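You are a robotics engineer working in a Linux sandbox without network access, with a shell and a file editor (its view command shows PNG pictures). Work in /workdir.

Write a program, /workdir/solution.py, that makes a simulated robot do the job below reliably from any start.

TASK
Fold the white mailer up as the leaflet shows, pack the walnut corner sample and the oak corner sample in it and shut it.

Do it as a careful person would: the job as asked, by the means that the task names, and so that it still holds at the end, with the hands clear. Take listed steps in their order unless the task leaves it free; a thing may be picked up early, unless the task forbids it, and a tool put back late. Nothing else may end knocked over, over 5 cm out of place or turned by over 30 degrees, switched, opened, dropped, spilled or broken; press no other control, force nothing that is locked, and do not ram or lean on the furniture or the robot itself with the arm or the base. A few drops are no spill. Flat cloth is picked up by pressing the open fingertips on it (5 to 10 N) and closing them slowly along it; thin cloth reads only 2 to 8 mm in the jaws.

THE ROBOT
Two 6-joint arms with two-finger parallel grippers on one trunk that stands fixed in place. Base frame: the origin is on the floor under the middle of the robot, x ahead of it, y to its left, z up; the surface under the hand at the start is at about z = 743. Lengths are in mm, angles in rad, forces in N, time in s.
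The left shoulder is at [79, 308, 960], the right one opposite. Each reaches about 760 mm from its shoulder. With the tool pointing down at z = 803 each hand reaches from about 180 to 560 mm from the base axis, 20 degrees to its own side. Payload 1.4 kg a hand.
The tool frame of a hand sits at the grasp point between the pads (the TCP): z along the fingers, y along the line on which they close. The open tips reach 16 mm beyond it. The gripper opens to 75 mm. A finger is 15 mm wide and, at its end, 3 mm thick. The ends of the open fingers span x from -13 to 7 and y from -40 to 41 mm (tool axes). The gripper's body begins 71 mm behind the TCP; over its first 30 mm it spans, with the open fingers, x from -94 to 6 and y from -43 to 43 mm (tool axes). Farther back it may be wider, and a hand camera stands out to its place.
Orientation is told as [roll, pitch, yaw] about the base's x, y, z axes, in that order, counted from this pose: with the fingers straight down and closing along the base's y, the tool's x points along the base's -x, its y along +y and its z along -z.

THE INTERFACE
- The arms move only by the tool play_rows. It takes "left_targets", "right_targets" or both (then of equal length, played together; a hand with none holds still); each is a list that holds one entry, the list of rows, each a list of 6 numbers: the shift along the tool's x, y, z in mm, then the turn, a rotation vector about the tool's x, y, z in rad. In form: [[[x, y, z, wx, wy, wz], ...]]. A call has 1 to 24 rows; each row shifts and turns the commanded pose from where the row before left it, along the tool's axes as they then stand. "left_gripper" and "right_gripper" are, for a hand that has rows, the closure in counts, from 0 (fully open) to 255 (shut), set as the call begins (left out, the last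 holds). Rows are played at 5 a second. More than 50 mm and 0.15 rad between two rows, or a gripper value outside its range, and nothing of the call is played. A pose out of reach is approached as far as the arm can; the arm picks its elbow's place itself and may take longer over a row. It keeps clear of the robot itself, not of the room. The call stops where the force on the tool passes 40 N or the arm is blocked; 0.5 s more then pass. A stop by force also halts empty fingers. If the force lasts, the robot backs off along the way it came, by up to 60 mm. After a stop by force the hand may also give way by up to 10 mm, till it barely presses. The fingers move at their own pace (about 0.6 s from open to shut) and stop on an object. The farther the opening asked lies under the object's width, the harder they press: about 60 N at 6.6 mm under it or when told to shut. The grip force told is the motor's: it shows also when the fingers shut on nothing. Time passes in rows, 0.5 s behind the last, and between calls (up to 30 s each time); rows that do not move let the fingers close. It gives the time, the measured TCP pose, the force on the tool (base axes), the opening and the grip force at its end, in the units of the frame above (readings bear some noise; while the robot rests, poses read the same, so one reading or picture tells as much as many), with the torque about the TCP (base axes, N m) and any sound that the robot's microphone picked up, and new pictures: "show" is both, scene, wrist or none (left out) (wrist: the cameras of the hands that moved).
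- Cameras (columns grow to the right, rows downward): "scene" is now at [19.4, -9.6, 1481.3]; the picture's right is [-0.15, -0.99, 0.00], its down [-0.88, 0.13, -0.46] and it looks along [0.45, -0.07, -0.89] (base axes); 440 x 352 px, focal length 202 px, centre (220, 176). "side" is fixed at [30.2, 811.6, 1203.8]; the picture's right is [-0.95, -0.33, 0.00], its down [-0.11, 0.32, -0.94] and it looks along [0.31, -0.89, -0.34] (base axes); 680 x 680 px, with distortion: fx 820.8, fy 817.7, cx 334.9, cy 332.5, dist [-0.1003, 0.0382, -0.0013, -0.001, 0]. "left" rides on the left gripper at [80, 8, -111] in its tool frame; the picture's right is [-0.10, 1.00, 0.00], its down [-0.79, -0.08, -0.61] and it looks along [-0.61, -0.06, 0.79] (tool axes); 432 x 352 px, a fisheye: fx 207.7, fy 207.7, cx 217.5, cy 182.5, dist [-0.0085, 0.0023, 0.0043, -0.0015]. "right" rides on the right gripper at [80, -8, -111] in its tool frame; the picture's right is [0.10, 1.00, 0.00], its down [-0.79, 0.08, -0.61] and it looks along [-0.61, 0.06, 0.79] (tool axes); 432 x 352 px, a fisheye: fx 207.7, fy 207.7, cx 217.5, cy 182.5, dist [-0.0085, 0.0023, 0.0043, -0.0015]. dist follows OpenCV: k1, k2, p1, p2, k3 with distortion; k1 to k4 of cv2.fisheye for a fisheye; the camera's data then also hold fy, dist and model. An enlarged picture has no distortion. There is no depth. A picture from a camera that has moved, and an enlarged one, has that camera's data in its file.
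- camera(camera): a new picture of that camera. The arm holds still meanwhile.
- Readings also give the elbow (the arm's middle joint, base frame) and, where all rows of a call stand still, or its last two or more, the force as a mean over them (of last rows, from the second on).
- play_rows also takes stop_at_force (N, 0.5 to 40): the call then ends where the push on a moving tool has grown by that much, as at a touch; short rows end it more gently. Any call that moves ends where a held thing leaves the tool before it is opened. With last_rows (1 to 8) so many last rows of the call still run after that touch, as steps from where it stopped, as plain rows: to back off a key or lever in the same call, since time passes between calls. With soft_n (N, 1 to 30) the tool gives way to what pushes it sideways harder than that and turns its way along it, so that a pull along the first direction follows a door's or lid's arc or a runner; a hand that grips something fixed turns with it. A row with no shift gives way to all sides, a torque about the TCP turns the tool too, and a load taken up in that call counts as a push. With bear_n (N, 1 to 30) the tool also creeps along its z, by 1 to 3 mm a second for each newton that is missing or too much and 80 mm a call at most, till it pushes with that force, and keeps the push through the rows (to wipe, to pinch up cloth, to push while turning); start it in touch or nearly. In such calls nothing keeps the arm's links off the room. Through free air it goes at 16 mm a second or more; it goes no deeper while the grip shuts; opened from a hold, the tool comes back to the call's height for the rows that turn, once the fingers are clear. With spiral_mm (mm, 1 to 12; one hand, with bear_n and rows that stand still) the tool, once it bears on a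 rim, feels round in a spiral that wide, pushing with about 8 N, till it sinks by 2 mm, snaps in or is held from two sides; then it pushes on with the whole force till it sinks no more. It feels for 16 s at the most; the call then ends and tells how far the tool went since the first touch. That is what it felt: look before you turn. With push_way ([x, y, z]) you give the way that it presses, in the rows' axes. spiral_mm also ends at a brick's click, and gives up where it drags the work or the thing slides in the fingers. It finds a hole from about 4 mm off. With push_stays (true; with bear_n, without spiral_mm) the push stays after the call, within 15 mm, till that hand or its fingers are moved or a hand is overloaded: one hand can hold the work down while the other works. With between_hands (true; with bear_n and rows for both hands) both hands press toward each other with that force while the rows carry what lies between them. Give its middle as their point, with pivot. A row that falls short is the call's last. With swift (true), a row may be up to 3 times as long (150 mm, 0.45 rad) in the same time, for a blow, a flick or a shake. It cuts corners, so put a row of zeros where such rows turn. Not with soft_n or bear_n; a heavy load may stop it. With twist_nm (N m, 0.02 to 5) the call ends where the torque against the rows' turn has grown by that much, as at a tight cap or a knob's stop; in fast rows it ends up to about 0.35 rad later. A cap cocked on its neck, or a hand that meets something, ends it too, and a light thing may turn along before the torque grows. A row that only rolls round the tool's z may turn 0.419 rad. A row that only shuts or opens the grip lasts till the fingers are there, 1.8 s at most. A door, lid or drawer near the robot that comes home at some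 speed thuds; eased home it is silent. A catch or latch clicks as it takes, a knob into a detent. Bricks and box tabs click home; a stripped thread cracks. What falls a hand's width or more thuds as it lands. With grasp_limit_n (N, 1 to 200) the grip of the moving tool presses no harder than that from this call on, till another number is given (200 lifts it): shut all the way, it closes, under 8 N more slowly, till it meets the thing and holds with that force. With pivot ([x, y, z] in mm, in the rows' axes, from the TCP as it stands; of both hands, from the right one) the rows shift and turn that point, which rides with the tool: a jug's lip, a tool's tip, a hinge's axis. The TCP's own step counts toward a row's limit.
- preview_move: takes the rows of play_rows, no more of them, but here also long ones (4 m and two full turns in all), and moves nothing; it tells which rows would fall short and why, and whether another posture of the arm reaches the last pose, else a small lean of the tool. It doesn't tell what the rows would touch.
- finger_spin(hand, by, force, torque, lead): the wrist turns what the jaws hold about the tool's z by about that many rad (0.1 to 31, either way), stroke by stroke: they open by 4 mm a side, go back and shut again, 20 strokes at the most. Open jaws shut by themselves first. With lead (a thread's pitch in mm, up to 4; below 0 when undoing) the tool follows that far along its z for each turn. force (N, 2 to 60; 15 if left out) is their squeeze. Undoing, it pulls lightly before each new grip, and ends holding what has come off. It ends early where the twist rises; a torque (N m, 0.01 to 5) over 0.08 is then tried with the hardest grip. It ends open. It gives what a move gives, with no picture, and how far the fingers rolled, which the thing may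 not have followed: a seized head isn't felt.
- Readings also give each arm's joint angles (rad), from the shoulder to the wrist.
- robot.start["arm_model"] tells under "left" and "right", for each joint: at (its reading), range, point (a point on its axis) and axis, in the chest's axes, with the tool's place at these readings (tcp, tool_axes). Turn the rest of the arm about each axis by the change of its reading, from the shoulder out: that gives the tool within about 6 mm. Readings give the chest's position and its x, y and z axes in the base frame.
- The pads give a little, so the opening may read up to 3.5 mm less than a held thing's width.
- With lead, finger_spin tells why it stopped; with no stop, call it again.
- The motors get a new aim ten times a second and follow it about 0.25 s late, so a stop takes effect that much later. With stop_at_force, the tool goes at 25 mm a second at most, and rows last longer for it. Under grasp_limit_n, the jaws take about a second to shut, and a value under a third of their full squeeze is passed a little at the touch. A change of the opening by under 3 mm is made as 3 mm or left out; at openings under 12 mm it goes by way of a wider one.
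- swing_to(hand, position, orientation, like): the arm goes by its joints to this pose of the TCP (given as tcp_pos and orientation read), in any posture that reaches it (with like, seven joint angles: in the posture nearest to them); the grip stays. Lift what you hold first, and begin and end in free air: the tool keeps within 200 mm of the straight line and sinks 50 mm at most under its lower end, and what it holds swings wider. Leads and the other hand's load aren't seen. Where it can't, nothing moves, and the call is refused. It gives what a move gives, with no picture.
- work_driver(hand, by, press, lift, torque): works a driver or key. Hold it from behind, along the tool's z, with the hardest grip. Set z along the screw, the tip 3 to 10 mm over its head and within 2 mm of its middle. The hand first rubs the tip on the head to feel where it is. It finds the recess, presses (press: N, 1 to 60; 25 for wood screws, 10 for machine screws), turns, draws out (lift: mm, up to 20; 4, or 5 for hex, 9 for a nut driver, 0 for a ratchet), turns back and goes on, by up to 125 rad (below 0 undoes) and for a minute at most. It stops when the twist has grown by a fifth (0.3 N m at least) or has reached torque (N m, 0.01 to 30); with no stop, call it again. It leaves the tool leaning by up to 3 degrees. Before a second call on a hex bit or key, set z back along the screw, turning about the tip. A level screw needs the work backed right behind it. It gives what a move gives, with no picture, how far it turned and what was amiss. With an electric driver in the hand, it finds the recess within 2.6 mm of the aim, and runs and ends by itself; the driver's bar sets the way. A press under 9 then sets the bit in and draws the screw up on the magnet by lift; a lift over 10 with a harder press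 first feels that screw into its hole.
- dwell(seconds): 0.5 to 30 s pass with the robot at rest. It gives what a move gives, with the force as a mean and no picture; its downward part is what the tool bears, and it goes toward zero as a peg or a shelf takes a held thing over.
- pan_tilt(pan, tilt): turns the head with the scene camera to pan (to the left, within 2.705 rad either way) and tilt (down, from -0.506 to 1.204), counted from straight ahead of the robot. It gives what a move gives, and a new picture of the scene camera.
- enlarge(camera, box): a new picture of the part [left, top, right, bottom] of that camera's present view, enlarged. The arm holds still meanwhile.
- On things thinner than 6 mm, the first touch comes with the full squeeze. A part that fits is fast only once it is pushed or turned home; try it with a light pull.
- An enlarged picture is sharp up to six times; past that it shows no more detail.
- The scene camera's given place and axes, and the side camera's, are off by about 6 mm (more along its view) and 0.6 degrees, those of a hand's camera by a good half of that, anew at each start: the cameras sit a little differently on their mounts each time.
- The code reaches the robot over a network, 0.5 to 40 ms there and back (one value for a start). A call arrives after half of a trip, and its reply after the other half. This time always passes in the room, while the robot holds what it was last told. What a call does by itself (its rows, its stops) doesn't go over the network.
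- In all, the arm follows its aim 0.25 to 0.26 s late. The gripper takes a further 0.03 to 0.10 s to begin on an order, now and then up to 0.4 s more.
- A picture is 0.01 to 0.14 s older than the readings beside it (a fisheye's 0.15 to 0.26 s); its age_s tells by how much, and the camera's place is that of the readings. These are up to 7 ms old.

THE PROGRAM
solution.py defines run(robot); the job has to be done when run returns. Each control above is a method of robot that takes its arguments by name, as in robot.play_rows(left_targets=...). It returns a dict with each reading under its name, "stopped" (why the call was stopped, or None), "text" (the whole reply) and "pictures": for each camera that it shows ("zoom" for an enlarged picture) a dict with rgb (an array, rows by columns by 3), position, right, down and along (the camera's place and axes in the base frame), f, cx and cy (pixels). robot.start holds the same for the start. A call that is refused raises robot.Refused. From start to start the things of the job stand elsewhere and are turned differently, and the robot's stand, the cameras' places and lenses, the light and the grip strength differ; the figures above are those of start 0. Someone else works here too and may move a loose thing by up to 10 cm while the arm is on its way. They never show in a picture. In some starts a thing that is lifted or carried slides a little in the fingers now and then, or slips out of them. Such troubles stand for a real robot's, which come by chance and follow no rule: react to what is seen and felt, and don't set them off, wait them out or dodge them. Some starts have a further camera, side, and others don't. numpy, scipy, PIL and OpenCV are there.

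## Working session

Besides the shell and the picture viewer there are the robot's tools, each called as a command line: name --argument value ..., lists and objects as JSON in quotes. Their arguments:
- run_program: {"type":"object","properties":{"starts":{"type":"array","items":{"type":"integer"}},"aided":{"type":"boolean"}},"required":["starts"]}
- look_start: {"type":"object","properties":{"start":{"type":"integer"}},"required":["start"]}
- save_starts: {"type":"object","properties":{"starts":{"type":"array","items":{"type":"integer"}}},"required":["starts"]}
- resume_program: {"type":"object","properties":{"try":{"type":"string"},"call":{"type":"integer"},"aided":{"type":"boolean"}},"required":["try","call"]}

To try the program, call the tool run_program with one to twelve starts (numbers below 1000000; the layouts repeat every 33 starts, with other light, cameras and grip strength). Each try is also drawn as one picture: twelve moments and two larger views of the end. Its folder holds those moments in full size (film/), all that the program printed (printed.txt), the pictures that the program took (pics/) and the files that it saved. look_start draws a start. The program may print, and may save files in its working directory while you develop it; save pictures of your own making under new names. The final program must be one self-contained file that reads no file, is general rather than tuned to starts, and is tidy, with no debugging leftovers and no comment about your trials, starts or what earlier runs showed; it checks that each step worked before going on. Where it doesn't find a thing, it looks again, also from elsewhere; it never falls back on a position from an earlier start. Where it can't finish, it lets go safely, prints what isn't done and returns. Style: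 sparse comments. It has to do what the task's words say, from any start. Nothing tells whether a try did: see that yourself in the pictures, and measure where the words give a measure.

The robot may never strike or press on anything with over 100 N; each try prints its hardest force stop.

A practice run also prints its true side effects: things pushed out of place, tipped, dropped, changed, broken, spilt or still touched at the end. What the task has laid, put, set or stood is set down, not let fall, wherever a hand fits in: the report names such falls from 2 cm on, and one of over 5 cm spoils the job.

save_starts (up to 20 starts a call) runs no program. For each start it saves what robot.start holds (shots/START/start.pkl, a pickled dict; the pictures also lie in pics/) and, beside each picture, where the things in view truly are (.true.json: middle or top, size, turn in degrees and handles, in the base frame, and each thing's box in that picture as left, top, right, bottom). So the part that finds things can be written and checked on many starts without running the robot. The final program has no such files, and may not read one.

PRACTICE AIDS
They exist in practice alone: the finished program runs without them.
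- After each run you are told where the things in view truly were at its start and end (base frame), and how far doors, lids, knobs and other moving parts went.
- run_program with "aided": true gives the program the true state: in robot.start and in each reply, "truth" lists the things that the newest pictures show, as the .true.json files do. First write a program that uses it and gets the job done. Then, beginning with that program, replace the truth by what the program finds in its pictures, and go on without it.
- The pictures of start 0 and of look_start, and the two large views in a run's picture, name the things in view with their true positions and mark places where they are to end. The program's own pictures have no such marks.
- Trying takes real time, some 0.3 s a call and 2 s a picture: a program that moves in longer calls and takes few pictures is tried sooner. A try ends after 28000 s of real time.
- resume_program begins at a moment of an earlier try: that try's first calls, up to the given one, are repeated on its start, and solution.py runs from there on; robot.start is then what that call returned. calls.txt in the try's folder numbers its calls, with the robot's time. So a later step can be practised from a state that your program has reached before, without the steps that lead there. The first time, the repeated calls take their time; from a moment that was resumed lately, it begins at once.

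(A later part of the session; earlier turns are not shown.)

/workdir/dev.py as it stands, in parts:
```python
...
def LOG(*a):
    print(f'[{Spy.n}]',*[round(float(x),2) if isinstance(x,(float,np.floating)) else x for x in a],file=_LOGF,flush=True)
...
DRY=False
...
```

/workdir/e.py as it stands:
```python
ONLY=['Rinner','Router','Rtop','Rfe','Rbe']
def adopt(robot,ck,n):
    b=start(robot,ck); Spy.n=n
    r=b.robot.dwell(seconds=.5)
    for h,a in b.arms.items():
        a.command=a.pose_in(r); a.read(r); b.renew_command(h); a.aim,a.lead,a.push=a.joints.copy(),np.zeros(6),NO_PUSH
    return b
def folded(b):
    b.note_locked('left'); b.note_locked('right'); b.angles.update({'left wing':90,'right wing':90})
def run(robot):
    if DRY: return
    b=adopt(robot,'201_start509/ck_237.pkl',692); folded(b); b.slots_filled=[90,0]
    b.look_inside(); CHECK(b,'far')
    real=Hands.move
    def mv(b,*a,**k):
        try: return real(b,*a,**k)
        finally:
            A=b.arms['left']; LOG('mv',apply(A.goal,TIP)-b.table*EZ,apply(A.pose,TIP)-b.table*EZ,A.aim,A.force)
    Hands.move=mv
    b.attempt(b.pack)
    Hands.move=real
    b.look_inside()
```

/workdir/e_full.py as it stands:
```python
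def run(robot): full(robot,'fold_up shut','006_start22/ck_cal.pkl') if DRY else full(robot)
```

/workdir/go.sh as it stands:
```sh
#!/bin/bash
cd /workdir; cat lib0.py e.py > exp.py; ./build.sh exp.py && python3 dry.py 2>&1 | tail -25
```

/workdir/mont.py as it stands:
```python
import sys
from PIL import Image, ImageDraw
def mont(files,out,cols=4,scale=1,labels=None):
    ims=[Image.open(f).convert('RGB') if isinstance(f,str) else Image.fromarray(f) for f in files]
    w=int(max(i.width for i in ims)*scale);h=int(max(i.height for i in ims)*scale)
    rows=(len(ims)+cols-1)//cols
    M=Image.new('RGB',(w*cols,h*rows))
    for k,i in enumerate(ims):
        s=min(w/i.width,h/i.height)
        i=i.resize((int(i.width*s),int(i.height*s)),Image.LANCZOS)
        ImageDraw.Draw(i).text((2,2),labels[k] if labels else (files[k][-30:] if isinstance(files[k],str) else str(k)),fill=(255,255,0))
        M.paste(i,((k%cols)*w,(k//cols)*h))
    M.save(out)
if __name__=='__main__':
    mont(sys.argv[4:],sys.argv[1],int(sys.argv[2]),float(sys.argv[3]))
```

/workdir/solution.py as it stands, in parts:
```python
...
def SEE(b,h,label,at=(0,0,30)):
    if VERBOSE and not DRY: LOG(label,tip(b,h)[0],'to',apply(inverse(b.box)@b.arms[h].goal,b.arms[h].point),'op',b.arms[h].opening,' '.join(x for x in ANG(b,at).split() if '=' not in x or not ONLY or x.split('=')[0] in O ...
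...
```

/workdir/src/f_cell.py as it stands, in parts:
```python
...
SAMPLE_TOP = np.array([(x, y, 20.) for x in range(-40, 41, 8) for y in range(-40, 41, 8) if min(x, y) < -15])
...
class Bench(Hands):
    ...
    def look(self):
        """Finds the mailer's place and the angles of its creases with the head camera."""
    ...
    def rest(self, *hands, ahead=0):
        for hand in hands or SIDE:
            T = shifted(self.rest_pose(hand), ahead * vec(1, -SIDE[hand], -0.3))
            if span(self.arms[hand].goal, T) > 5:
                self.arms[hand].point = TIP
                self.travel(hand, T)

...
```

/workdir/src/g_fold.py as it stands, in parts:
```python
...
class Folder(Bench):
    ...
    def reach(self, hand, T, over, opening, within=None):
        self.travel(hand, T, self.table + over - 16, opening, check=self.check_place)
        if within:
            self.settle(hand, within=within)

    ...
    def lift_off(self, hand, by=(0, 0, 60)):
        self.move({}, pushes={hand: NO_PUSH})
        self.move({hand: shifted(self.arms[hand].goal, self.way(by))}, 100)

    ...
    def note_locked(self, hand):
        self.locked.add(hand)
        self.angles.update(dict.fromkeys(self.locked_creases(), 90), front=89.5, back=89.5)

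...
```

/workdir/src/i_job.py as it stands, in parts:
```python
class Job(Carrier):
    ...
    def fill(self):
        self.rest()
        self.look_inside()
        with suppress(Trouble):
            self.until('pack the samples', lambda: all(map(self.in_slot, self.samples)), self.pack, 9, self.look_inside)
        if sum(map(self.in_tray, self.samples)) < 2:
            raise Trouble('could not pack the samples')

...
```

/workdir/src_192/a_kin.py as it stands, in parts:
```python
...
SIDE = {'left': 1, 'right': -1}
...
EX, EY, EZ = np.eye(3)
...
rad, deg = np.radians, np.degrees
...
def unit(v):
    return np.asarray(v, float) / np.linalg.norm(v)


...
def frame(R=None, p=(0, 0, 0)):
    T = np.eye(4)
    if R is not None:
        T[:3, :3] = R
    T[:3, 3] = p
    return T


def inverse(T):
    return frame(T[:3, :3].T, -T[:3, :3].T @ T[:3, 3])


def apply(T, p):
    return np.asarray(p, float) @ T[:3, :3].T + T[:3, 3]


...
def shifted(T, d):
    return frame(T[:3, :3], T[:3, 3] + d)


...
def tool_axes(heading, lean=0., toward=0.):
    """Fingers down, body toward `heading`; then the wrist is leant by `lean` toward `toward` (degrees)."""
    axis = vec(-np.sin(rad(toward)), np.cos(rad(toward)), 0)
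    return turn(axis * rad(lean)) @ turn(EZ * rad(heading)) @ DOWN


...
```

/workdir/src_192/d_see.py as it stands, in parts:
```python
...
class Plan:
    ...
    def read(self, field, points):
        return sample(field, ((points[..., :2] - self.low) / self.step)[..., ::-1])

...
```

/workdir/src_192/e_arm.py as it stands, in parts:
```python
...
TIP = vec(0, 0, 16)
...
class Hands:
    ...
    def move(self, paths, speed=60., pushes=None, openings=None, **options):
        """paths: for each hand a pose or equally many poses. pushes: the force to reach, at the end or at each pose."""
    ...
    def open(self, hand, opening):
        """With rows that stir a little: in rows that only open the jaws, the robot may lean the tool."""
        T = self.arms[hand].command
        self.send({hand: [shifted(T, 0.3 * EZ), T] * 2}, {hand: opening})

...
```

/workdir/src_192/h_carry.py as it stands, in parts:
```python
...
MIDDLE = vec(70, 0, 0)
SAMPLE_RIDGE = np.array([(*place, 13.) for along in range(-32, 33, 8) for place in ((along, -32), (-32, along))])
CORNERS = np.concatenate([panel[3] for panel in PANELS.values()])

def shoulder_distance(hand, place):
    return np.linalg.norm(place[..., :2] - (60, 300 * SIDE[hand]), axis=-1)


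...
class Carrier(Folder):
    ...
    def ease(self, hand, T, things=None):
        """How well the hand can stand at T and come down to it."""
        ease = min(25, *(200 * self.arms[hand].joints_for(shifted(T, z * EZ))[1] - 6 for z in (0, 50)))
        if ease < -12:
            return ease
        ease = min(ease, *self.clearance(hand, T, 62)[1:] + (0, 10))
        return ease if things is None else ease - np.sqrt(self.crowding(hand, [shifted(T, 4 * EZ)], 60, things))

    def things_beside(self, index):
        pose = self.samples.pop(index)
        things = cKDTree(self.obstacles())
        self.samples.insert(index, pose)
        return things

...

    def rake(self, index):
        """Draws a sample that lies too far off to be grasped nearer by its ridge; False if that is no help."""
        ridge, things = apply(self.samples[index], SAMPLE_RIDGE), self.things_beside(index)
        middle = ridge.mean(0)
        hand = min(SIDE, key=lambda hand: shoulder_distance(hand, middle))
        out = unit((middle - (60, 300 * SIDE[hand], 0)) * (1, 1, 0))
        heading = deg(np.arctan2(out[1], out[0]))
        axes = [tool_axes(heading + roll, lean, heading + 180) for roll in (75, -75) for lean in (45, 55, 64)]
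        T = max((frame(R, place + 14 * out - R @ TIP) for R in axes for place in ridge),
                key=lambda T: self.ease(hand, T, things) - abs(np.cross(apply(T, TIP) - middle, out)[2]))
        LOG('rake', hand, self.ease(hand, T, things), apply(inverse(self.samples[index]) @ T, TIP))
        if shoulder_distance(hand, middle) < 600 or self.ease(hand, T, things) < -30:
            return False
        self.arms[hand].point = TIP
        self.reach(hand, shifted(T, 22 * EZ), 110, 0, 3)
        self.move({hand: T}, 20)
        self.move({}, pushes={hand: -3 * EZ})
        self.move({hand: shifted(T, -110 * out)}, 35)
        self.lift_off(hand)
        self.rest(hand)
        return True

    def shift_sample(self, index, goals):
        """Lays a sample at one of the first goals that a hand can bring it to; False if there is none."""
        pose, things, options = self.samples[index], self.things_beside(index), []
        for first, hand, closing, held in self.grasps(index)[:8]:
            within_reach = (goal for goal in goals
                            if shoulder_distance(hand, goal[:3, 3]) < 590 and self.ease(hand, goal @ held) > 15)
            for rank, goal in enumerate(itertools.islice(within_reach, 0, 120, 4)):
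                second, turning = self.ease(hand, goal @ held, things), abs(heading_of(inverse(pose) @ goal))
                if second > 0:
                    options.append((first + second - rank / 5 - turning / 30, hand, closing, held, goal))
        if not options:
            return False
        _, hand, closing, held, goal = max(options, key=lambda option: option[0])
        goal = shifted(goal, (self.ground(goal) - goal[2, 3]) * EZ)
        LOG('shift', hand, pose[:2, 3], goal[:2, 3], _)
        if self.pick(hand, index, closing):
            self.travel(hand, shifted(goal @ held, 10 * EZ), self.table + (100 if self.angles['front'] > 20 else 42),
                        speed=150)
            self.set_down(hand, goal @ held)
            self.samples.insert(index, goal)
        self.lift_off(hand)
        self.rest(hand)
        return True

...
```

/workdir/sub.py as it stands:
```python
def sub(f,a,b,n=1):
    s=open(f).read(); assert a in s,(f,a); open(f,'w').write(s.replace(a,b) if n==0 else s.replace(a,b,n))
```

resume_program --try "200_start509" --call 692 --aided true

```text
start 509: the program ran to its end; ended at 1143 s after 22 calls; force stops 0; side effects: none; picture: runs/202_start509/film.png
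truly, at the start (base frame, mm): white mailer middle [509.0, -100.0, 754.0], turned 137.0 degrees; walnut corner sample middle [743.0, 106.0, 762.0], turned -171.0 degrees; white mailer inside top [507.0, -103.0, 755.0], turned 137.0 degrees; oak corner sample middle [358.0, -462.0, 762.0], turned 102.0 degrees; white mailer lid middle [376.0, -241.0, 754.0], turned to 0.0 degrees (shut 90.0, open 0.0); white mailer right lid wing middle [287.0, -159.0, 754.0], turned to 0.0 degrees (shut 90.0, open 0.0); white mailer tuck flap middle [312.0, -308.0, 754.0], turned to -0.0 degrees (shut 90.0, open 0.0); white mailer back wall middle [442.0, -171.0, 754.0], turned to -0.0 degrees (shut 90.0, open 0.0); white mailer right back ear middle [345.0, -77.0, 754.0], turned to 0.0 degrees (shut 90.0, open 0.0); packing work board middle [481.0, -242.0, 748.0], turned -101.0 degrees; white mailer left lid wing middle [462.0, -325.0, 754.0], turned to 0.0 degrees (shut 90.0, open 0.0); white mailer left back ear middle [541.0, -263.0, 754.0], turned to 0.0 degrees (shut 90.0, open 0.0); white mailer right outer wall middle [408.0, -3.0, 754.0], turned to 0.0 degrees (shut 90.0, open 0.0); white mailer right wall top middle [382.0, 20.0, 754.0], turned to -0.0 degrees (shut 90.0, open 0.0); white mailer right inner wall middle [357.0, 44.0, 754.0], turned to -0.0 degrees (shut 90.0, open 0.0); shirt mount middle [561.0, 552.0, 751.0], turned -103.0 degrees
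truly, at the end (base frame, mm): white mailer middle [401.0, -3.0, 754.0], turned -93.0 degrees; walnut corner sample middle [779.0, 168.0, 762.0], turned -167.0 degrees; white mailer inside top [405.0, -3.0, 755.0], turned -93.0 degrees; oak corner sample middle [406.0, -24.0, 765.0], turned 87.0 degrees; white mailer left wall top middle [407.0, 102.0, 816.0], turned to 92.6 degrees (shut 90.0, open 0.0); white mailer left front ear middle [370.0, 104.0, 784.0], turned to 89.6 degrees (shut 90.0, open 0.0); white mailer left lid wing middle [453.0, 91.0, 884.0], turned to 91.1 degrees (shut 90.0, open 0.0); white mailer left outer wall middle [407.0, 105.0, 785.0], turned to 89.6 degrees (shut 90.0, open 0.0); mailer leaflet middle [588.0, -574.0, 885.0], turned -101.0 degrees; white mailer left inner wall middle [407.0, 98.0, 785.0], turned to 86.7 degrees (shut 90.0, open 0.0); white mailer left back ear middle [444.0, 100.0, 784.0], turned to 89.6 degrees (shut 90.0, open 0.0); shirt mount middle [561.0, 552.0, 751.0], turned -103.0 degrees
truly, parts that move: white mailer lid turns from 90 (shut) to 0 (open) degrees: 0 at the start, -6.1 to 12.5 on the way, -1.3 at the end; white mailer right lid wing turns from 90 (shut) to 0 (open) degrees: 0 at the start, 0 to 172 on the way, 91.3 at the end; white mailer tuck flap turns from 90 (shut) to 0 (open) degrees: -0 at the start, -0 to 0.1 on the way, 0.1 at the end; white mailer back wall turns from 90 (shut) to 0 (open) degrees: -0 at the start, -0 to 91.1 on the way, 89.1 at the end; white mailer right back ear turns from 90 (shut) to 0 (open) degrees: 0 at the start, -9.8 to 164.4 on the way, 89.6 at the end; white mailer left lid wing turns from 90 (shut) to 0 (open) degrees: 0 at the start, -10.9 to 172 on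 the way, 91.1 at the end; white mailer left back ear turns from 90 (shut) to 0 (open) degrees: 0 at the start, -9.8 to 133.7 on the way, 89.6 at the end; white mailer right outer wall turns from 90 (shut) to 0 (open) degrees: 0 at the start, -0.1 to 90.4 on the way, 89.6 at the end
```

```bash
cd /workdir && cut -c1-260 $(ls -d runs/*_start509 | tail -1)/log.txt; sed -n 1,75p src/a_kin.py; grep -n "SAMPLE_OUTLINE =" -A6 src/*.py
```

```text
[696] look (12,-0,-5) q85
[698] sample [421.5 -23.9 735.4] 87.5 0.67 0.98 5580
[699] sample [795.3 166.1 732.4] -167.0 0.63 0.97 3702
[699] CHECKPOINT far
[699] pack 1 270 left -385.55
[699] rake left 25.0 [ 11.  -26.8  13. ]
[700] mv [778.6 189.7  94. ] [774.6 191.4  95. ] [-0.2  1.2  0.9  0.1  0.   1.3] [-12.5   2.6   0.8]
[702] mv [778.6 189.7  35. ] [778.3 189.4  40.5] [-0.2  1.3  0.9  0.   0.   1.3] [-6.9  2.2  2.9]
[705] mv [778.6 189.7  13. ] [781.8 187.2  23.2] [-0.2  1.3  0.9 -0.   0.   1.3] [-14.2   3.9   5.1]
[706] mv [778.6 189.7  13. ] [782.8 188.6  22.1] [-0.2  1.3  0.9 -0.   0.   1.3] [-7.2  2.4  6.7]
[707] mv [669.9 206.4  13. ] [663.5 210.7   2.4] [-0.2  1.   1.7 -0.5  0.   1.3] [ 6.7 -1.1 -2.7]
[708] mv [669.9 206.4  13. ] [664.3 210.3   5.1] [-0.2  1.   1.7 -0.5  0.   1.3] [ 5.8 -0.3 -4.9]
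[709] mv [669.9 206.4  73. ] [673.6 207.9  81.4] [-0.2  0.8  1.7 -0.3  0.   1.3] [-0.8  1.  -2.7]
[710] mv [263.  386.4 237. ] [264.4 388.4 241.7] [ 0.4 -0.3  1.9  1.3 -0.   0. ] [-0.4 -0.9 -3.7]
[711] look (0,-0,-0) q84
[713] sample [421.5 -23.9 735.4] 87.5 0.67 0.98 5577
[714] sample [793.3 166.2 732.4] -167.0 0.64 0.97 3707
"""Folds the white mailer up, packs the two corner samples in it and shuts it.

Lengths are in mm and forces in N; joint angles are in rad, headings, leans and creases in degrees.
"""
import itertools
import re
from contextlib import suppress

import cv2
import numpy as np
from scipy.optimize import least_squares, lsq_linear
from scipy.spatial import cKDTree
from scipy.spatial.transform import Rotation

SIDE = {'left': 1, 'right': -1}
OTHER = {'left': 'right', 'right': 'left'}
EX, EY, EZ = np.eye(3)
DOWN = np.diag([-1., 1., -1.])
rad, deg = np.radians, np.degrees


class Trouble(Exception):
    """A step did not work."""


def vec(*a):
    return np.array(a, float)


def unit(v):
    return np.asarray(v, float) / np.linalg.norm(v)


def turn(v):
    return cv2.Rodrigues(np.asarray(v, float))[0]


def turn_vector(R):
    return Rotation.from_matrix(R).as_rotvec()


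def frame(R=None, p=(0, 0, 0)):
    T = np.eye(4)
    if R is not None:
        T[:3, :3] = R
    T[:3, 3] = p
    return T


def inverse(T):
    return frame(T[:3, :3].T, -T[:3, :3].T @ T[:3, 3])


def apply(T, p):
    return np.asarray(p, float) @ T[:3, :3].T + T[:3, 3]


def about(point, axis, degrees):
    R = turn(np.asarray(axis, float) * rad(degrees))
    return frame(R, point - R @ point)


def shifted(T, d):
    return frame(T[:3, :3], T[:3, 3] + d)


# Joints: azimuth, shoulder, elbow, wrist pitch, wrist yaw, roll.
LINKS = (264.0, 252.24, 74.0)
WRIST = vec(-44, 0, -166.3)
LOW = vec(-2.58, -1.535, 0.42, -1.535, -1.535, -2.059)
HIGH = vec(2.58, 2.059, 3.054, 1.535, 1.535, 2.059)


def chain(hand, j):
    """Tool frame, a point on each joint's axis, and the axes."""
src/d_see.py:4:SAMPLE_OUTLINE = np.array([(x, y, 0.) for x, y in ((-40, -40), (40, -40), (40, -15), (-15, -15), (-15, 40), (-40, 40))])
src/d_see.py-5-ON_EDGE = frame(turn(EX * np.pi / 2), (11, 9, 40))
src/d_see.py-6-
src/d_see.py-7-
src/d_see.py-8-def white_of(rgb, whole=True):
src/d_see.py-9-    """Where the card is overexposed, the robot's own grey at the foot of a whole picture gives its hue."""
src/d_see.py-10-    rgb = cv2.GaussianBlur(rgb, (0, 0), 1.5)
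```

```bash
cd /workdir && grep -n "SAMPLE_RIDGE" src/*.py | cut -c1-60 && python3 - <<'EOF'
from sub import sub
sub('src/h_carry.py','''SAMPLE_RIDGE = np.array([(*place, 13.) for along in range(-32, 33, 8) for place in ((along, -32), (-32, along))])
''','''# Points on a sample's ridge, each with a way across it.
SAMPLE_RIDGE = [(along * (EX + EY - way) - 32 * way + 13 * EZ, side * way)
                for along in range(-28, 29, 8) for way in (EX, EY) for side in (1, -1)]
''')
s=open('src/h_carry.py').read()
a=s.index('    def rake(self'); b=s.index('    def shift_sample')
s=s[:a]+'''    def rake(self, index):
        """Draws a sample that lies too far off to be grasped nearer by its ridge; False if that is no help."""
        pose, things, options = self.samples[index], self.things_beside(index), []
        top = apply(pose, SAMPLE_TOP)
        middle = top.mean(0)
        hand = min(SIDE, key=lambda hand: shoulder_distance(hand, middle))
        out = unit((middle - (60, 300 * SIDE[hand], 0)) * (1, 1, 0))
        heading = deg(np.arctan2(out[1], out[0]))
        for place, normal in SAMPLE_RIDGE:
            place, normal = apply(pose, place), pose[:3, :3] @ normal
            pull = 110 * unit(normal - out / 2)
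            room = min(0, 15 - self.plan.read(self.off_board, top + pull).max(), things.query(top + pull)[0].min() - 25)
            gain = room - pull @ out - abs(np.cross(place - middle, unit(pull))[2])
            for roll, lean in itertools.product((75, -75), (45, 55, 64)):
                R = tool_axes(heading + roll, lean, heading + 180)
                T = frame(R, place - (23 + 9 * normal @ out) * normal - R @ TIP)
                options.append((gain + 3 * min(8, self.ease(hand, T, things)), T, pull))
        merit, T, pull = max(options, key=lambda option: option[0])
        LOG('rake', hand, merit, self.ease(hand, T, things), apply(inverse(pose) @ T, TIP), pull)
        if shoulder_distance(hand, middle) < 600 or merit < -60:
            return False
        self.arms[hand].point = TIP
        self.reach(hand, shifted(T, 22 * EZ), 110, 0, 3)
        self.move({hand: T}, 20)
        self.move({}, pushes={hand: -3 * EZ})
        self.move({hand: shifted(T, pull)}, 35)
        self.lift_off(hand)
        self.rest(hand)
        return True

'''+s[b:]
open('src/h_carry.py','w').write(s)
EOF
cp e_496.py e.py && cat >> e.py <<'EOF'
def folded(b):
    b.note_locked('left'); b.note_locked('right'); b.angles.update({'left wing':90,'right wing':90})
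def run(robot):
    if DRY: return
    b=adopt(robot,'201_start509/ck_237.pkl',692); folded(b); b.slots_filled=[90,0]
    b.look(); b.home=b.box
    try: b.fill(); LOG('DONE')
    except Trouble as e: LOG('GAVE UP',e)
EOF
cp e.py e_509.py; ./go.sh | tail -1
```

```text
src/h_carry.py:6:SAMPLE_RIDGE = np.array([(*place, 13.) for 
src/h_carry.py:124:        ridge, things = apply(self.sample
dry ok
```

resume_program --try "200_start509" --call 692 --aided true

```text
start 509: the program ran to its end; ended at 1167 s after 41 calls; force stops 0; side effects: none; picture: runs/203_start509/film.png
truly, at the start (base frame, mm): white mailer middle [509.0, -100.0, 754.0], turned 137.0 degrees; walnut corner sample middle [743.0, 106.0, 762.0], turned -171.0 degrees; white mailer inside top [507.0, -103.0, 755.0], turned 137.0 degrees; oak corner sample middle [358.0, -462.0, 762.0], turned 102.0 degrees; white mailer lid middle [376.0, -241.0, 754.0], turned to 0.0 degrees (shut 90.0, open 0.0); white mailer right lid wing middle [287.0, -159.0, 754.0], turned to 0.0 degrees (shut 90.0, open 0.0); white mailer tuck flap middle [312.0, -308.0, 754.0], turned to -0.0 degrees (shut 90.0, open 0.0); white mailer back wall middle [442.0, -171.0, 754.0], turned to -0.0 degrees (shut 90.0, open 0.0); white mailer right back ear middle [345.0, -77.0, 754.0], turned to 0.0 degrees (shut 90.0, open 0.0); packing work board middle [481.0, -242.0, 748.0], turned -101.0 degrees; white mailer left lid wing middle [462.0, -325.0, 754.0], turned to 0.0 degrees (shut 90.0, open 0.0); white mailer left back ear middle [541.0, -263.0, 754.0], turned to 0.0 degrees (shut 90.0, open 0.0); white mailer right outer wall middle [408.0, -3.0, 754.0], turned to 0.0 degrees (shut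 90.0, open 0.0); white mailer right wall top middle [382.0, 20.0, 754.0], turned to -0.0 degrees (shut 90.0, open 0.0); white mailer right inner wall middle [357.0, 44.0, 754.0], turned to -0.0 degrees (shut 90.0, open 0.0); shirt mount middle [561.0, 552.0, 751.0], turned -103.0 degrees
truly, at the end (base frame, mm): white mailer middle [401.0, -3.0, 754.0], turned -93.0 degrees; walnut corner sample middle [720.0, 254.0, 762.0], turned -165.0 degrees; white mailer inside top [405.0, -3.0, 755.0], turned -93.0 degrees; oak corner sample middle [406.0, -24.0, 765.0], turned 87.0 degrees; white mailer left lid wing middle [453.0, 91.0, 884.0], turned to 91.1 degrees (shut 90.0, open 0.0); white mailer left wall top middle [407.0, 102.0, 816.0], turned to 92.6 degrees (shut 90.0, open 0.0); white mailer left outer wall middle [407.0, 105.0, 785.0], turned to 89.6 degrees (shut 90.0, open 0.0); white mailer left inner wall middle [407.0, 98.0, 785.0], turned to 86.7 degrees (shut 90.0, open 0.0); white mailer tuck flap middle [474.0, -7.0, 974.0], turned to 0.1 degrees (shut 90.0, open 0.0); white mailer lid middle [471.0, -7.0, 882.0], turned to -1.3 degrees (shut 90.0, open 0.0); packing work board middle [482.0, -242.0, 748.0], turned -101.0 degrees; mailer leaflet middle [588.0, -574.0, 885.0], turned -101.0 degrees; white mailer front wall middle [335.0, 1.0, 785.0], turned to 89.7 degrees (shut 90.0, open 0.0); white mailer right lid wing middle [442.0, -102.0, 884.0], turned to 91.3 degrees (shut 90.0, open 0.0); white mailer right wall top middle [395.0, -108.0, 816.0], turned to 92.8 degrees (shut 90.0, open 0.0); white mailer back wall middle [468.0, -7.0, 785.0], turned to 89.1 degrees (shut 90.0, open 0.0)
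truly, parts that move: white mailer lid turns from 90 (shut) to 0 (open) degrees: 0 at the start, -1.3 to 0 on the way, -1.3 at the end; white mailer right lid wing turns from 90 (shut) to 0 (open) degrees: 0 at the start, 0 to 91.3 on the way, 91.3 at the end; white mailer tuck flap turns from 90 (shut) to 0 (open) degrees: -0 at the start, -0 to 0.1 on the way, 0.1 at the end; white mailer back wall turns from 90 (shut) to 0 (open) degrees: -0 at the start, -0 to 89.1 on the way, 89.1 at the end; white mailer right back ear turns from 90 (shut) to 0 (open) degrees: 0 at the start, 0 to 89.6 on the way, 89.6 at the end; white mailer left lid wing turns from 90 (shut) to 0 (open) degrees: 0 at the start, 0 to 91.1 on the way, 91.1 at the end; white mailer left back ear turns from 90 (shut) to 0 (open) degrees: 0 at the start, 0 to 0 on the way, 0 at the end; white mailer right outer wall turns from 90 (shut) to 0 (open) degrees: 0 at the start, 0 to 89.6 on the way, 89.6 at the end
```

```bash
cd /workdir && cut -c1-200 $(ls -d runs/*_start509 | tail -1)/log.txt
```

```text
[696] look (12,0,-5) q85
[699] look (-0,0,0) q84
[701] sample [421.5 -23.9 735.4] 87.5 0.67 0.99 5584
[702] sample [795.3 166.1 732.4] -167.0 0.63 0.97 3704
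[702] STAGE pack the samples
[702] pack 1 270 left -385.55
[702] rake left 45.84 21.72 [ -4.  -12.4  13. ] [-61.9  90.9   0. ]
[714] look (0,-0,-0) q84
[716] sample [421.5 -23.9 735.4] 87.5 0.67 0.98 5579
[733] GAVE UP could not pack the samples
```

```bash
cd /workdir && python3 - <<'EOF'
from sub import sub
sub('src/h_carry.py','''        for place, normal in SAMPLE_RIDGE:
            place, normal = apply(pose, place), pose[:3, :3] @ normal
            pull = 110 * unit(normal - out / 2)
            room = min(0, 15 - self.plan.read(self.off_board, top + pull).max(), things.query(top + pull)[0].min() - 25)
            gain = room - pull @ out - abs(np.cross(place - middle, unit(pull))[2])
''','''
        def worth(pull):
            room = min(-self.plan.read(self.off_board, top + pull).max() - 8, things.query(top + pull)[0].min() - 25)
            return 4 * min(0, room) - pull @ out

        for place, normal in SAMPLE_RIDGE:
            place, normal = apply(pose, place), pose[:3, :3] @ normal
            pull = max((length * unit(normal - out / 2) for length in range(30, 111, 20)), key=worth)
            gain = worth(pull) - abs(np.cross(place - middle, unit(pull))[2])
''')
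EOF
./go.sh | tail -1
```

```text
dry ok
```

resume_program --try "200_start509" --call 692 --aided true

```text
start 509: the program ran to its end; ended at 1241 s after 96 calls; force stops 0; side effects: none; picture: runs/204_start509/film.png
truly, at the start (base frame, mm): white mailer middle [509.0, -100.0, 754.0], turned 137.0 degrees; walnut corner sample middle [743.0, 106.0, 762.0], turned -171.0 degrees; white mailer inside top [507.0, -103.0, 755.0], turned 137.0 degrees; oak corner sample middle [358.0, -462.0, 762.0], turned 102.0 degrees; white mailer lid middle [376.0, -241.0, 754.0], turned to 0.0 degrees (shut 90.0, open 0.0); white mailer right lid wing middle [287.0, -159.0, 754.0], turned to 0.0 degrees (shut 90.0, open 0.0); white mailer tuck flap middle [312.0, -308.0, 754.0], turned to -0.0 degrees (shut 90.0, open 0.0); white mailer back wall middle [442.0, -171.0, 754.0], turned to -0.0 degrees (shut 90.0, open 0.0); white mailer right back ear middle [345.0, -77.0, 754.0], turned to 0.0 degrees (shut 90.0, open 0.0); packing work board middle [481.0, -242.0, 748.0], turned -101.0 degrees; white mailer left lid wing middle [462.0, -325.0, 754.0], turned to 0.0 degrees (shut 90.0, open 0.0); white mailer left back ear middle [541.0, -263.0, 754.0], turned to 0.0 degrees (shut 90.0, open 0.0); white mailer right outer wall middle [408.0, -3.0, 754.0], turned to 0.0 degrees (shut 90.0, open 0.0); white mailer right wall top middle [382.0, 20.0, 754.0], turned to -0.0 degrees (shut 90.0, open 0.0); white mailer right inner wall middle [357.0, 44.0, 754.0], turned to -0.0 degrees (shut 90.0, open 0.0); shirt mount middle [561.0, 552.0, 751.0], turned -103.0 degrees
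truly, at the end (base frame, mm): white mailer middle [401.0, -3.0, 754.0], turned -93.0 degrees; walnut corner sample middle [408.0, 18.0, 765.0], turned -92.0 degrees; white mailer inside top [405.0, -3.0, 755.0], turned -93.0 degrees; oak corner sample middle [406.0, -24.0, 765.0], turned 87.0 degrees; white mailer left wall top middle [407.0, 102.0, 816.0], turned to 92.6 degrees (shut 90.0, open 0.0); white mailer left lid wing middle [453.0, 91.0, 884.0], turned to 91.1 degrees (shut 90.0, open 0.0); white mailer left outer wall middle [407.0, 106.0, 785.0], turned to 89.6 degrees (shut 90.0, open 0.0); white mailer left inner wall middle [407.0, 98.0, 785.0], turned to 86.7 degrees (shut 90.0, open 0.0); mailer leaflet middle [588.0, -574.0, 885.0], turned -101.0 degrees; shirt mount middle [561.0, 552.0, 751.0], turned -103.0 degrees
truly, parts that move: white mailer lid turns from 90 (shut) to 0 (open) degrees: 0 at the start, -1.3 to 0 on the way, -1.2 at the end; white mailer right lid wing turns from 90 (shut) to 0 (open) degrees: 0 at the start, 0 to 91.3 on the way, 91.3 at the end; white mailer tuck flap turns from 90 (shut) to 0 (open) degrees: -0 at the start, -0 to 0.1 on the way, 0.1 at the end; white mailer back wall turns from 90 (shut) to 0 (open) degrees: -0 at the start, -0 to 89.2 on the way, 89.2 at the end; white mailer right back ear turns from 90 (shut) to 0 (open) degrees: 0 at the start, 0 to 89.6 on the way, 89.6 at the end; white mailer left lid wing turns from 90 (shut) to 0 (open) degrees: 0 at the start, 0 to 91.1 on the way, 91.1 at the end; white mailer left back ear turns from 90 (shut) to 0 (open) degrees: 0 at the start, 0 to 0 on the way, 0 at the end; white mailer right outer wall turns from 90 (shut) to 0 (open) degrees: 0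 at the start, 0 to 89.6 on the way, 89.6 at the end
```

```bash
cd /workdir && cut -c1-200 $(ls -d runs/*_start509 | tail -1)/log.txt
```

```text
[696] look (12,0,-5) q85
[699] look (0,0,0) q84
[701] sample [421.5 -23.9 735.4] 87.5 0.67 0.99 5584
[702] sample [795.3 166.1 732.4] -167.0 0.63 0.97 3704
[702] STAGE pack the samples
[702] pack 1 270 left -385.55
[702] rake left 10.02 22.38 [-20.  -58.4  13. ] [ -31.6 -105.4    0. ]
[715] look (0,-0,-0) q84
[717] sample [421.5 -23.9 735.4] 87.5 0.67 0.98 5581
[718] sample [765.9  71.5 732.4] -163.0 0.7 0.86 3321
[718] standing [769.9  89.4 772.4] -24.0 0.77 2562
[718] STAGE pack the samples
[718] pack 1 270 left -338.91
[718] rake left 110.41 25.0 [ -4. -14.  13.] [-63.1  90.1   0. ]
[730] look (-0,0,-0) q84
[732] sample [421.5 -23.9 735.4] 87.5 0.67 0.98 5577
[733] sample [700.3 155.7 732.4] -167.0 0.69 0.95 3885
[733] STAGE pack the samples
[733] pack 1 270 left -198.86
[733] shift left [700.3 155.7] [420. 235.] 40.73
[740] sample [704.6 155.6 732.4] -167.75 0.64 0.93 3079
[740] again 4.93 0.0 0.89
[743] picked 27.0 [ 13.  -26.6   3.4] 4.93
[758] look (0,0,-0) q84
[760] sample [421.5 -23.9 735.4] 87.5 0.67 0.98 5578
[761] sample [419.  238.9 732.4] -118.5 0.74 0.96 5809
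[761] STAGE pack the samples
[761] pack 1 270 left 25
[767] sample [417.5 239.7 732.4] -120.0 0.74 0.96 4878
[767] again 2.9 0.0 0.96
[770] picked 27.4 [-26.4   5.7   1.7] 2.9
[785] look (-0,0,-0) q85
[787] sample [421.1 -23.4 735.4] 88.25 0.65 0.98 5584
[788] sample [425.5  17.5 735.4] -93.0 0.72 0.96 5225
[788] DONE
```

```bash
cd /workdir && cat runs/1[3-9]*_start*/log.txt | grep -o "picked [0-9.]*" | awk '{printf "%.0f\n",$2*2}' | sort -n | uniq -c | awk '{printf "%s:%s ",$2/2,$1}'; ls runs/203_start509/pics | grep png | tail -14 | tr '\n' ' '; python3 mont.py m.png 4 1 $(ls runs/203_start509/pics/*.png | tail -8)
```

```text
16:1 27:132 27.5:55 775_zoom.png 776_scene.png 777_zoom.png 778_right.png 779_left.png 781_right.png 783_left.png 784_scene.png 785_scene.png 787_right.png 789_left.png 791_right.png 793_left.png 794_scene.png 
```

View /workdir/m.png

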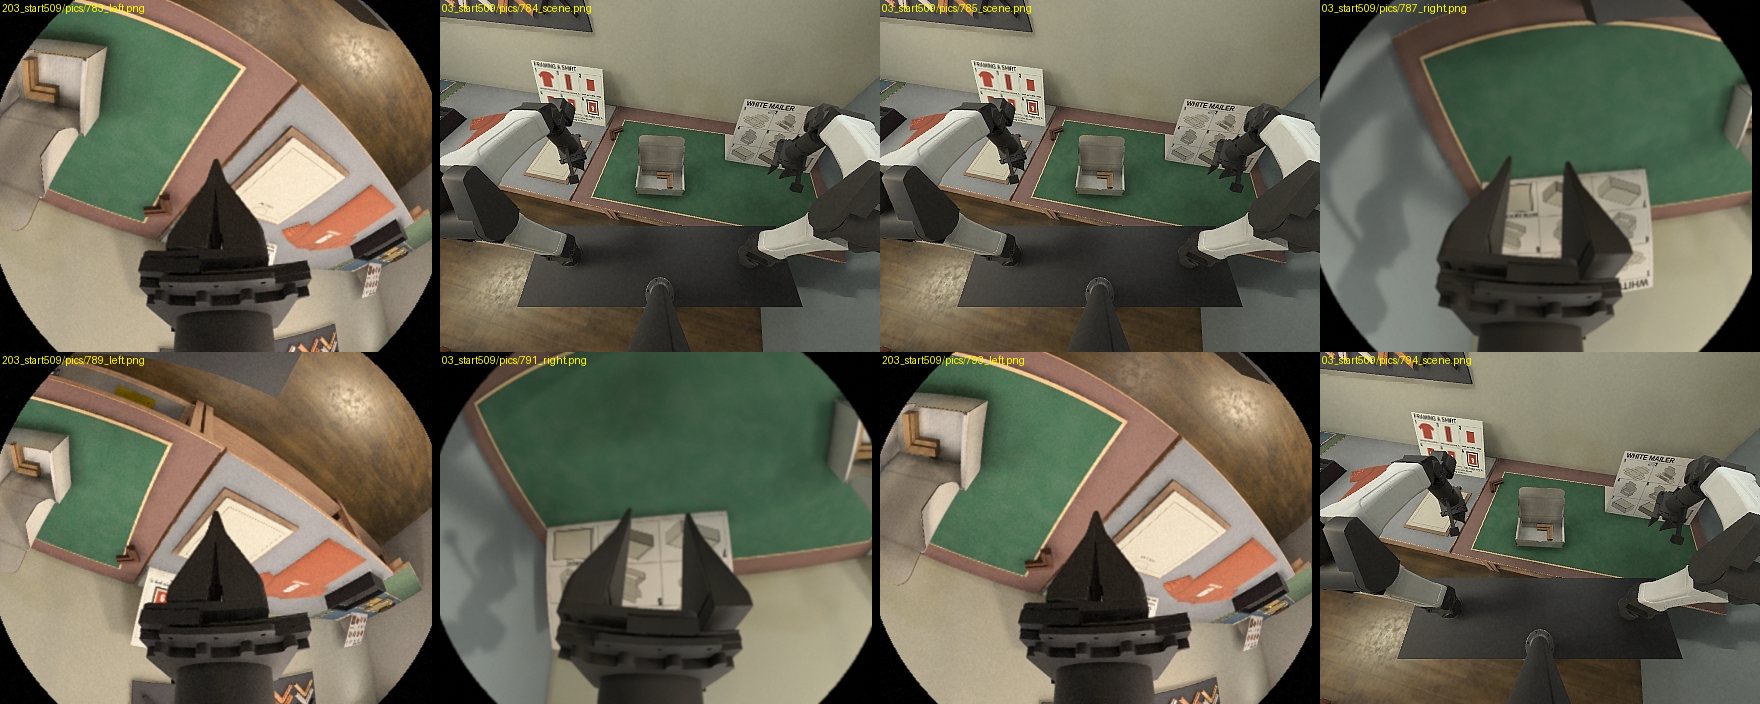

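```bash
cd /workdir && cp e_full.py e.py && ./go.sh | tail -1 && python3 final.py && cp solution.py final_205.py && diff final_200.py solution.py; grep -c "LOG\|DRY\|SEE(" solution.py
```

```text
dry ok
unused attrs set()
undefined set()
2440 lines; 0 long
1768c1768,1770
< SAMPLE_RIDGE = np.array([(*place, 13.) for along in range(-32, 33, 8) for place in ((along, -32), (-32, along))])
---
> # Points on a sample's ridge, each with a way across it.
> SAMPLE_RIDGE = [(along * (EX + EY - way) - 32 * way + 13 * EZ, side * way)
>                 for along in range(-28, 29, 8) for way in (EX, EY) for side in (1, -1)]
1884,1885c1886,1888
<         ridge, things = apply(self.samples[index], SAMPLE_RIDGE), self.things_beside(index)
<         middle = ridge.mean(0)
---
>         pose, things, options = self.samples[index], self.things_beside(index), []
>         top = apply(pose, SAMPLE_TOP)
>         middle = top.mean(0)
1889,1892c1892,1906
<         axes = [tool_axes(heading + roll, lean, heading + 180) for roll in (75, -75) for lean in (45, 55, 64)]
<         T = max((frame(R, place + 14 * out - R @ TIP) for R in axes for place in ridge),
<                 key=lambda T: self.ease(hand, T, things) - abs(np.cross(apply(T, TIP) - middle, out)[2]))
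<         if shoulder_distance(hand, middle) < 600 or self.ease(hand, T, things) < -30:
---
> 
>         def worth(pull):
>             room = min(-self.plan.read(self.off_board, top + pull).max() - 8, things.query(top + pull)[0].min() - 25)
>             return 4 * min(0, room) - pull @ out
> 
>         for place, normal in SAMPLE_RIDGE:
>             place, normal = apply(pose, place), pose[:3, :3] @ normal
>             pull = max((length * unit(normal - out / 2) for length in range(30, 111, 20)), key=worth)
>             gain = worth(pull) - abs(np.cross(place - middle, unit(pull))[2])
>             for roll, lean in itertools.product((75, -75), (45, 55, 64)):
>                 R = tool_axes(heading + roll, lean, heading + 180)
>                 T = frame(R, place - (23 + 9 * normal @ out) * normal - R @ TIP)
>                 options.append((gain + 3 * min(8, self.ease(hand, T, things)), T, pull))
>         merit, T, pull = max(options, key=lambda option: option[0])
>         if shoulder_distance(hand, middle) < 600 or merit < -60:
1898c1912
<         self.move({hand: shifted(T, -110 * out)}, 35)
---
>         self.move({hand: shifted(T, pull)}, 35)
0
```

run_program --starts '[519,520,521,522,523,524,525,526,527,528,529,542]'

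```text
start 519: the program ran to its end; ended at 1285 s after 770 calls; force stops 0; side effects: none; picture: runs/205_start519/film.png
truly, at the start (base frame, mm): white mailer middle [368.0, 27.0, 753.0], turned -92.0 degrees; walnut corner sample middle [616.0, 263.0, 761.0], turned -30.0 degrees; white mailer inside top [372.0, 27.0, 754.0], turned -92.0 degrees; oak corner sample middle [377.0, -318.0, 761.0], turned -134.0 degrees; white mailer right front ear middle [267.0, -104.0, 753.0], turned to -0.0 degrees (shut 90.0, open 0.0); white mailer right outer wall middle [364.0, -112.0, 753.0], turned to 0.0 degrees (shut 90.0, open 0.0); white mailer right wall top middle [363.0, -147.0, 753.0], turned to -0.0 degrees (shut 90.0, open 0.0); white mailer right inner wall middle [362.0, -182.0, 753.0], turned to -0.0 degrees (shut 90.0, open 0.0); white mailer right back ear middle [461.0, -110.0, 753.0], turned to 0.0 degrees (shut 90.0, open 0.0); white mailer front wall middle [271.0, 31.0, 753.0], turned to 0.0 degrees (shut 90.0, open 0.0); packing work board middle [480.0, -76.0, 747.0], turned -92.0 degrees; white mailer back wall middle [466.0, 24.0, 753.0], turned to 0.0 degrees (shut 90.0, open 0.0); shirt mount middle [358.0, 698.0, 750.0], turned -92.0 degrees; white mailer right lid wing middle [561.0, -99.0, 753.0], turned to 0.0 degrees (shut 90.0, open 0.0); white mailer left inner wall middle [375.0, 237.0, 753.0], turned to -0.0 degrees (shut 90.0, open 0.0); white mailer left front ear middle [276.0, 165.0, 753.0], turned to -0.0 degrees (shut 90.0, open 0.0)
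truly, at the end (base frame, mm): white mailer middle [403.0, -4.0, 753.0], turned -87.0 degrees; walnut corner sample middle [407.0, -25.0, 764.0], turned 3.0 degrees; white mailer inside top [407.0, -3.0, 754.0], turned -87.0 degrees; oak corner sample middle [410.0, 17.0, 764.0], turned -175.0 degrees; shirt mount middle [358.0, 698.0, 750.0], turned -92.0 degrees; white mailer right wall top middle [408.0, -109.0, 815.0], turned to 92.4 degrees (shut 90.0, open 0.0); white mailer right front ear middle [371.0, -111.0, 783.0], turned to 89.6 degrees (shut 90.0, open 0.0); white mailer right outer wall middle [408.0, -112.0, 784.0], turned to 89.6 degrees (shut 90.0, open 0.0); white mailer right inner wall middle [408.0, -105.0, 784.0], turned to 87.0 degrees (shut 90.0, open 0.0); white mailer right lid wing middle [408.0, -100.0, 790.0], turned to 91.3 degrees (shut 90.0, open 0.0); mailer leaflet middle [639.0, -386.0, 884.0], turned -92.0 degrees; white mailer right back ear middle [444.0, -107.0, 783.0], turned to 89.6 degrees (shut 90.0, open 0.0); white mailer left wall top middle [397.0, 101.0, 815.0], turned to 92.5 degrees (shut 90.0, open 0.0); white mailer left front ear middle [360.0, 99.0, 783.0], turned to 89.6 degrees (shut 90.0, open 0.0); white mailer left outer wall middle [397.0, 105.0, 784.0], turned to 89.6 degrees (shut 90.0, open 0.0)
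truly, parts that move: white mailer right front ear turns from 90 (shut) to 0 (open) degrees: -0 at the start, -7.2 to 162.6 on the way, 89.6 at the end; white mailer right outer wall turns from 90 (shut) to 0 (open) degrees: 0 at the start, -0.1 to 90.5 on the way, 89.6 at the end; white mailer right wall top turns from 90 (shut) to 0 (open) degrees: -0 at the start, -0.1 to 99.4 on the way, 92.4 at the end; white mailer right inner wall turns from 90 (shut) to 0 (open) degrees: -0 at the start, -0 to 113.6 on the way, 87 at the end; white mailer right back ear turns from 90 (shut) to 0 (open) degrees: 0 at the start, -8.7 to 161.6 on the way, 89.6 at the end; white mailer front wall turns from 90 (shut) to 0 (open) degrees: 0 at the start, 0 to 138.3 on the way, 89.2 at the end; white mailer back wall turns from 90 (shut) to 0 (open) degrees: 0 at the start, 0 to 91.2 on the way, 90.6 at the end; white mailer right lid wing turns from 90 (shut) to 0 (open) degrees: 0 at the start, 0 to 172 on the way, 91.3 at the end
The mailer is folded up and shut, with both samples in it.

start 520: the program ran to its end; ended at 1264 s after 765 calls; force stops 0; side effects: none; picture: runs/205_start520/film.png
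truly, at the start (base frame, mm): white mailer middle [354.0, 100.0, 759.0], turned -76.0 degrees; walnut corner sample middle [562.0, 389.0, 767.0], turned 82.0 degrees; white mailer inside top [357.0, 101.0, 760.0], turned -76.0 degrees; oak corner sample middle [475.0, -172.0, 767.0], turned 80.0 degrees; white mailer right front ear middle [292.0, -54.0, 759.0], turned to -0.0 degrees (shut 90.0, open 0.0); white mailer front wall middle [259.0, 76.0, 759.0], turned to 0.0 degrees (shut 90.0, open 0.0); white mailer right outer wall middle [387.0, -36.0, 759.0], turned to 0.0 degrees (shut 90.0, open 0.0); white mailer right wall top middle [396.0, -70.0, 759.0], turned to -0.0 degrees (shut 90.0, open 0.0); white mailer right inner wall middle [404.0, -103.0, 759.0], turned to -0.0 degrees (shut 90.0, open 0.0); shirt mount middle [175.0, 707.0, 756.0], turned -75.0 degrees; white mailer right back ear middle [480.0, -8.0, 759.0], turned to 0.0 degrees (shut 90.0, open 0.0); white mailer left inner wall middle [303.0, 303.0, 759.0], turned to -0.0 degrees (shut 90.0, open 0.0); packing work board middle [489.0, 30.0, 753.0], turned -76.0 degrees; white mailer back wall middle [449.0, 123.0, 759.0], turned to 0.0 degrees (shut 90.0, open 0.0); white mailer left front ear middle [227.0, 207.0, 759.0], turned to -0.0 degrees (shut 90.0, open 0.0); white mailer left wall top middle [312.0, 269.0, 759.0], turned to -0.0 degrees (shut 90.0, open 0.0)
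truly, at the end (base frame, mm): white mailer middle [418.0, 111.0, 759.0], turned -80.0 degrees; walnut corner sample middle [419.0, 89.0, 770.0], turned 11.0 degrees; white mailer inside top [422.0, 112.0, 760.0], turned -80.0 degrees; oak corner sample middle [416.0, 132.0, 770.0], turned -171.0 degrees; shirt mount middle [175.0, 707.0, 756.0], turned -75.0 degrees; white mailer left wall top middle [400.0, 215.0, 822.0], turned to 92.7 degrees (shut 90.0, open 0.0); white mailer left front ear middle [364.0, 208.0, 790.0], turned to 89.6 degrees (shut 90.0, open 0.0); white mailer left outer wall middle [399.0, 218.0, 791.0], turned to 89.6 degrees (shut 90.0, open 0.0); white mailer left inner wall middle [401.0, 211.0, 791.0], turned to 86.7 degrees (shut 90.0, open 0.0); white mailer left lid wing middle [402.0, 206.0, 796.0], turned to 91.1 degrees (shut 90.0, open 0.0); white mailer left back ear middle [436.0, 221.0, 789.0], turned to 89.6 degrees (shut 90.0, open 0.0)
truly, parts that move: white mailer right front ear turns from 90 (shut) to 0 (open) degrees: -0 at the start, -7.7 to 159.8 on the way, 89.6 at the end; white mailer front wall turns from 90 (shut) to 0 (open) degrees: 0 at the start, 0 to 138.6 on the way, 89.2 at the end; white mailer right outer wall turns from 90 (shut) to 0 (open) degrees: 0 at the start, -0.1 to 90.4 on the way, 89.6 at the end; white mailer right wall top turns from 90 (shut) to 0 (open) degrees: -0 at the start, -0 to 99.7 on the way, 92.5 at the end; white mailer right inner wall turns from 90 (shut) to 0 (open) degrees: -0 at the start, -0.1 to 112.3 on the way, 86.9 at the end; white mailer right back ear turns from 90 (shut) to 0 (open) degrees: 0 at the start, -8.2 to 161.7 on the way, 89.6 at the end; white mailer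 left inner wall turns from 90 (shut) to 0 (open) degrees: -0 at the start, -0 to 113.3 on the way, 86.7 at the end; white mailer back wall turns from 90 (shut) to 0 (open) degrees: 0 at the start, 0 to 91.3 on the way, 90.5 at the end
The mailer is folded up and shut, with both samples in it.

start 521: the program ran to its end; ended at 1343 s after 822 calls; force stops 0; side effects: none; picture: runs/205_start521/film.png
truly, at the start (base frame, mm): white mailer middle [314.0, 41.0, 747.0], turned -88.0 degrees; walnut corner sample middle [522.0, 272.0, 756.0], turned 175.0 degrees; white mailer inside top [318.0, 41.0, 749.0], turned -88.0 degrees; oak corner sample middle [395.0, -265.0, 756.0], turned 57.0 degrees; white mailer right wall top middle [320.0, -134.0, 747.0], turned to -0.0 degrees (shut 90.0, open 0.0); white mailer right outer wall middle [319.0, -99.0, 747.0], turned to 0.0 degrees (shut 90.0, open 0.0); white mailer right inner wall middle [322.0, -168.0, 747.0], turned to -0.0 degrees (shut 90.0, open 0.0); white mailer right front ear middle [222.0, -97.0, 747.0], turned to -0.0 degrees (shut 90.0, open 0.0); white mailer right back ear middle [416.0, -90.0, 747.0], turned to 0.0 degrees (shut 90.0, open 0.0); packing work board middle [433.0, -54.0, 741.0], turned -88.0 degrees; white mailer front wall middle [216.0, 38.0, 747.0], turned to 0.0 degrees (shut 90.0, open 0.0); white mailer back wall middle [412.0, 45.0, 747.0], turned to 0.0 degrees (shut 90.0, open 0.0); shirt mount middle [291.0, 729.0, 745.0], turned -87.0 degrees; white mailer right lid wing middle [514.0, -72.0, 747.0], turned to 0.0 degrees (shut 90.0, open 0.0); white mailer lid middle [508.0, 48.0, 747.0], turned to -0.0 degrees (shut 90.0, open 0.0);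 white mailer left inner wall middle [306.0, 250.0, 747.0], turned to -0.0 degrees (shut 90.0, open 0.0)
truly, at the end (base frame, mm): white mailer middle [391.0, 35.0, 747.0], turned -89.0 degrees; walnut corner sample middle [394.0, 14.0, 759.0], turned 91.0 degrees; white mailer inside top [395.0, 35.0, 749.0], turned -89.0 degrees; oak corner sample middle [395.0, 57.0, 759.0], turned 0.0 degrees; shirt mount middle [291.0, 729.0, 745.0], turned -87.0 degrees; mailer leaflet middle [614.0, -353.0, 878.0], turned -88.0 degrees; white mailer left wall top middle [390.0, 140.0, 810.0], turned to 92.6 degrees (shut 90.0, open 0.0); white mailer right wall top middle [392.0, -70.0, 810.0], turned to 92.5 degrees (shut 90.0, open 0.0); white mailer left front ear middle [353.0, 140.0, 778.0], turned to 89.6 degrees (shut 90.0, open 0.0); white mailer right front ear middle [355.0, -71.0, 778.0], turned to 89.6 degrees (shut 90.0, open 0.0); white mailer left outer wall middle [390.0, 143.0, 779.0], turned to 89.6 degrees (shut 90.0, open 0.0); white mailer right outer wall middle [392.0, -74.0, 779.0], turned to 89.6 degrees (shut 90.0, open 0.0); white mailer left inner wall middle [390.0, 136.0, 779.0], turned to 86.7 degrees (shut 90.0, open 0.0); white mailer left lid wing middle [390.0, 132.0, 784.0], turned to 89.3 degrees (shut 90.0, open 0.0); white mailer right inner wall middle [392.0, -66.0, 779.0], turned to 86.9 degrees (shut 90.0, open 0.0); white mailer right lid wing middle [392.0, -61.0, 784.0], turned to 92.3 degrees (shut 90.0, open 0.0)
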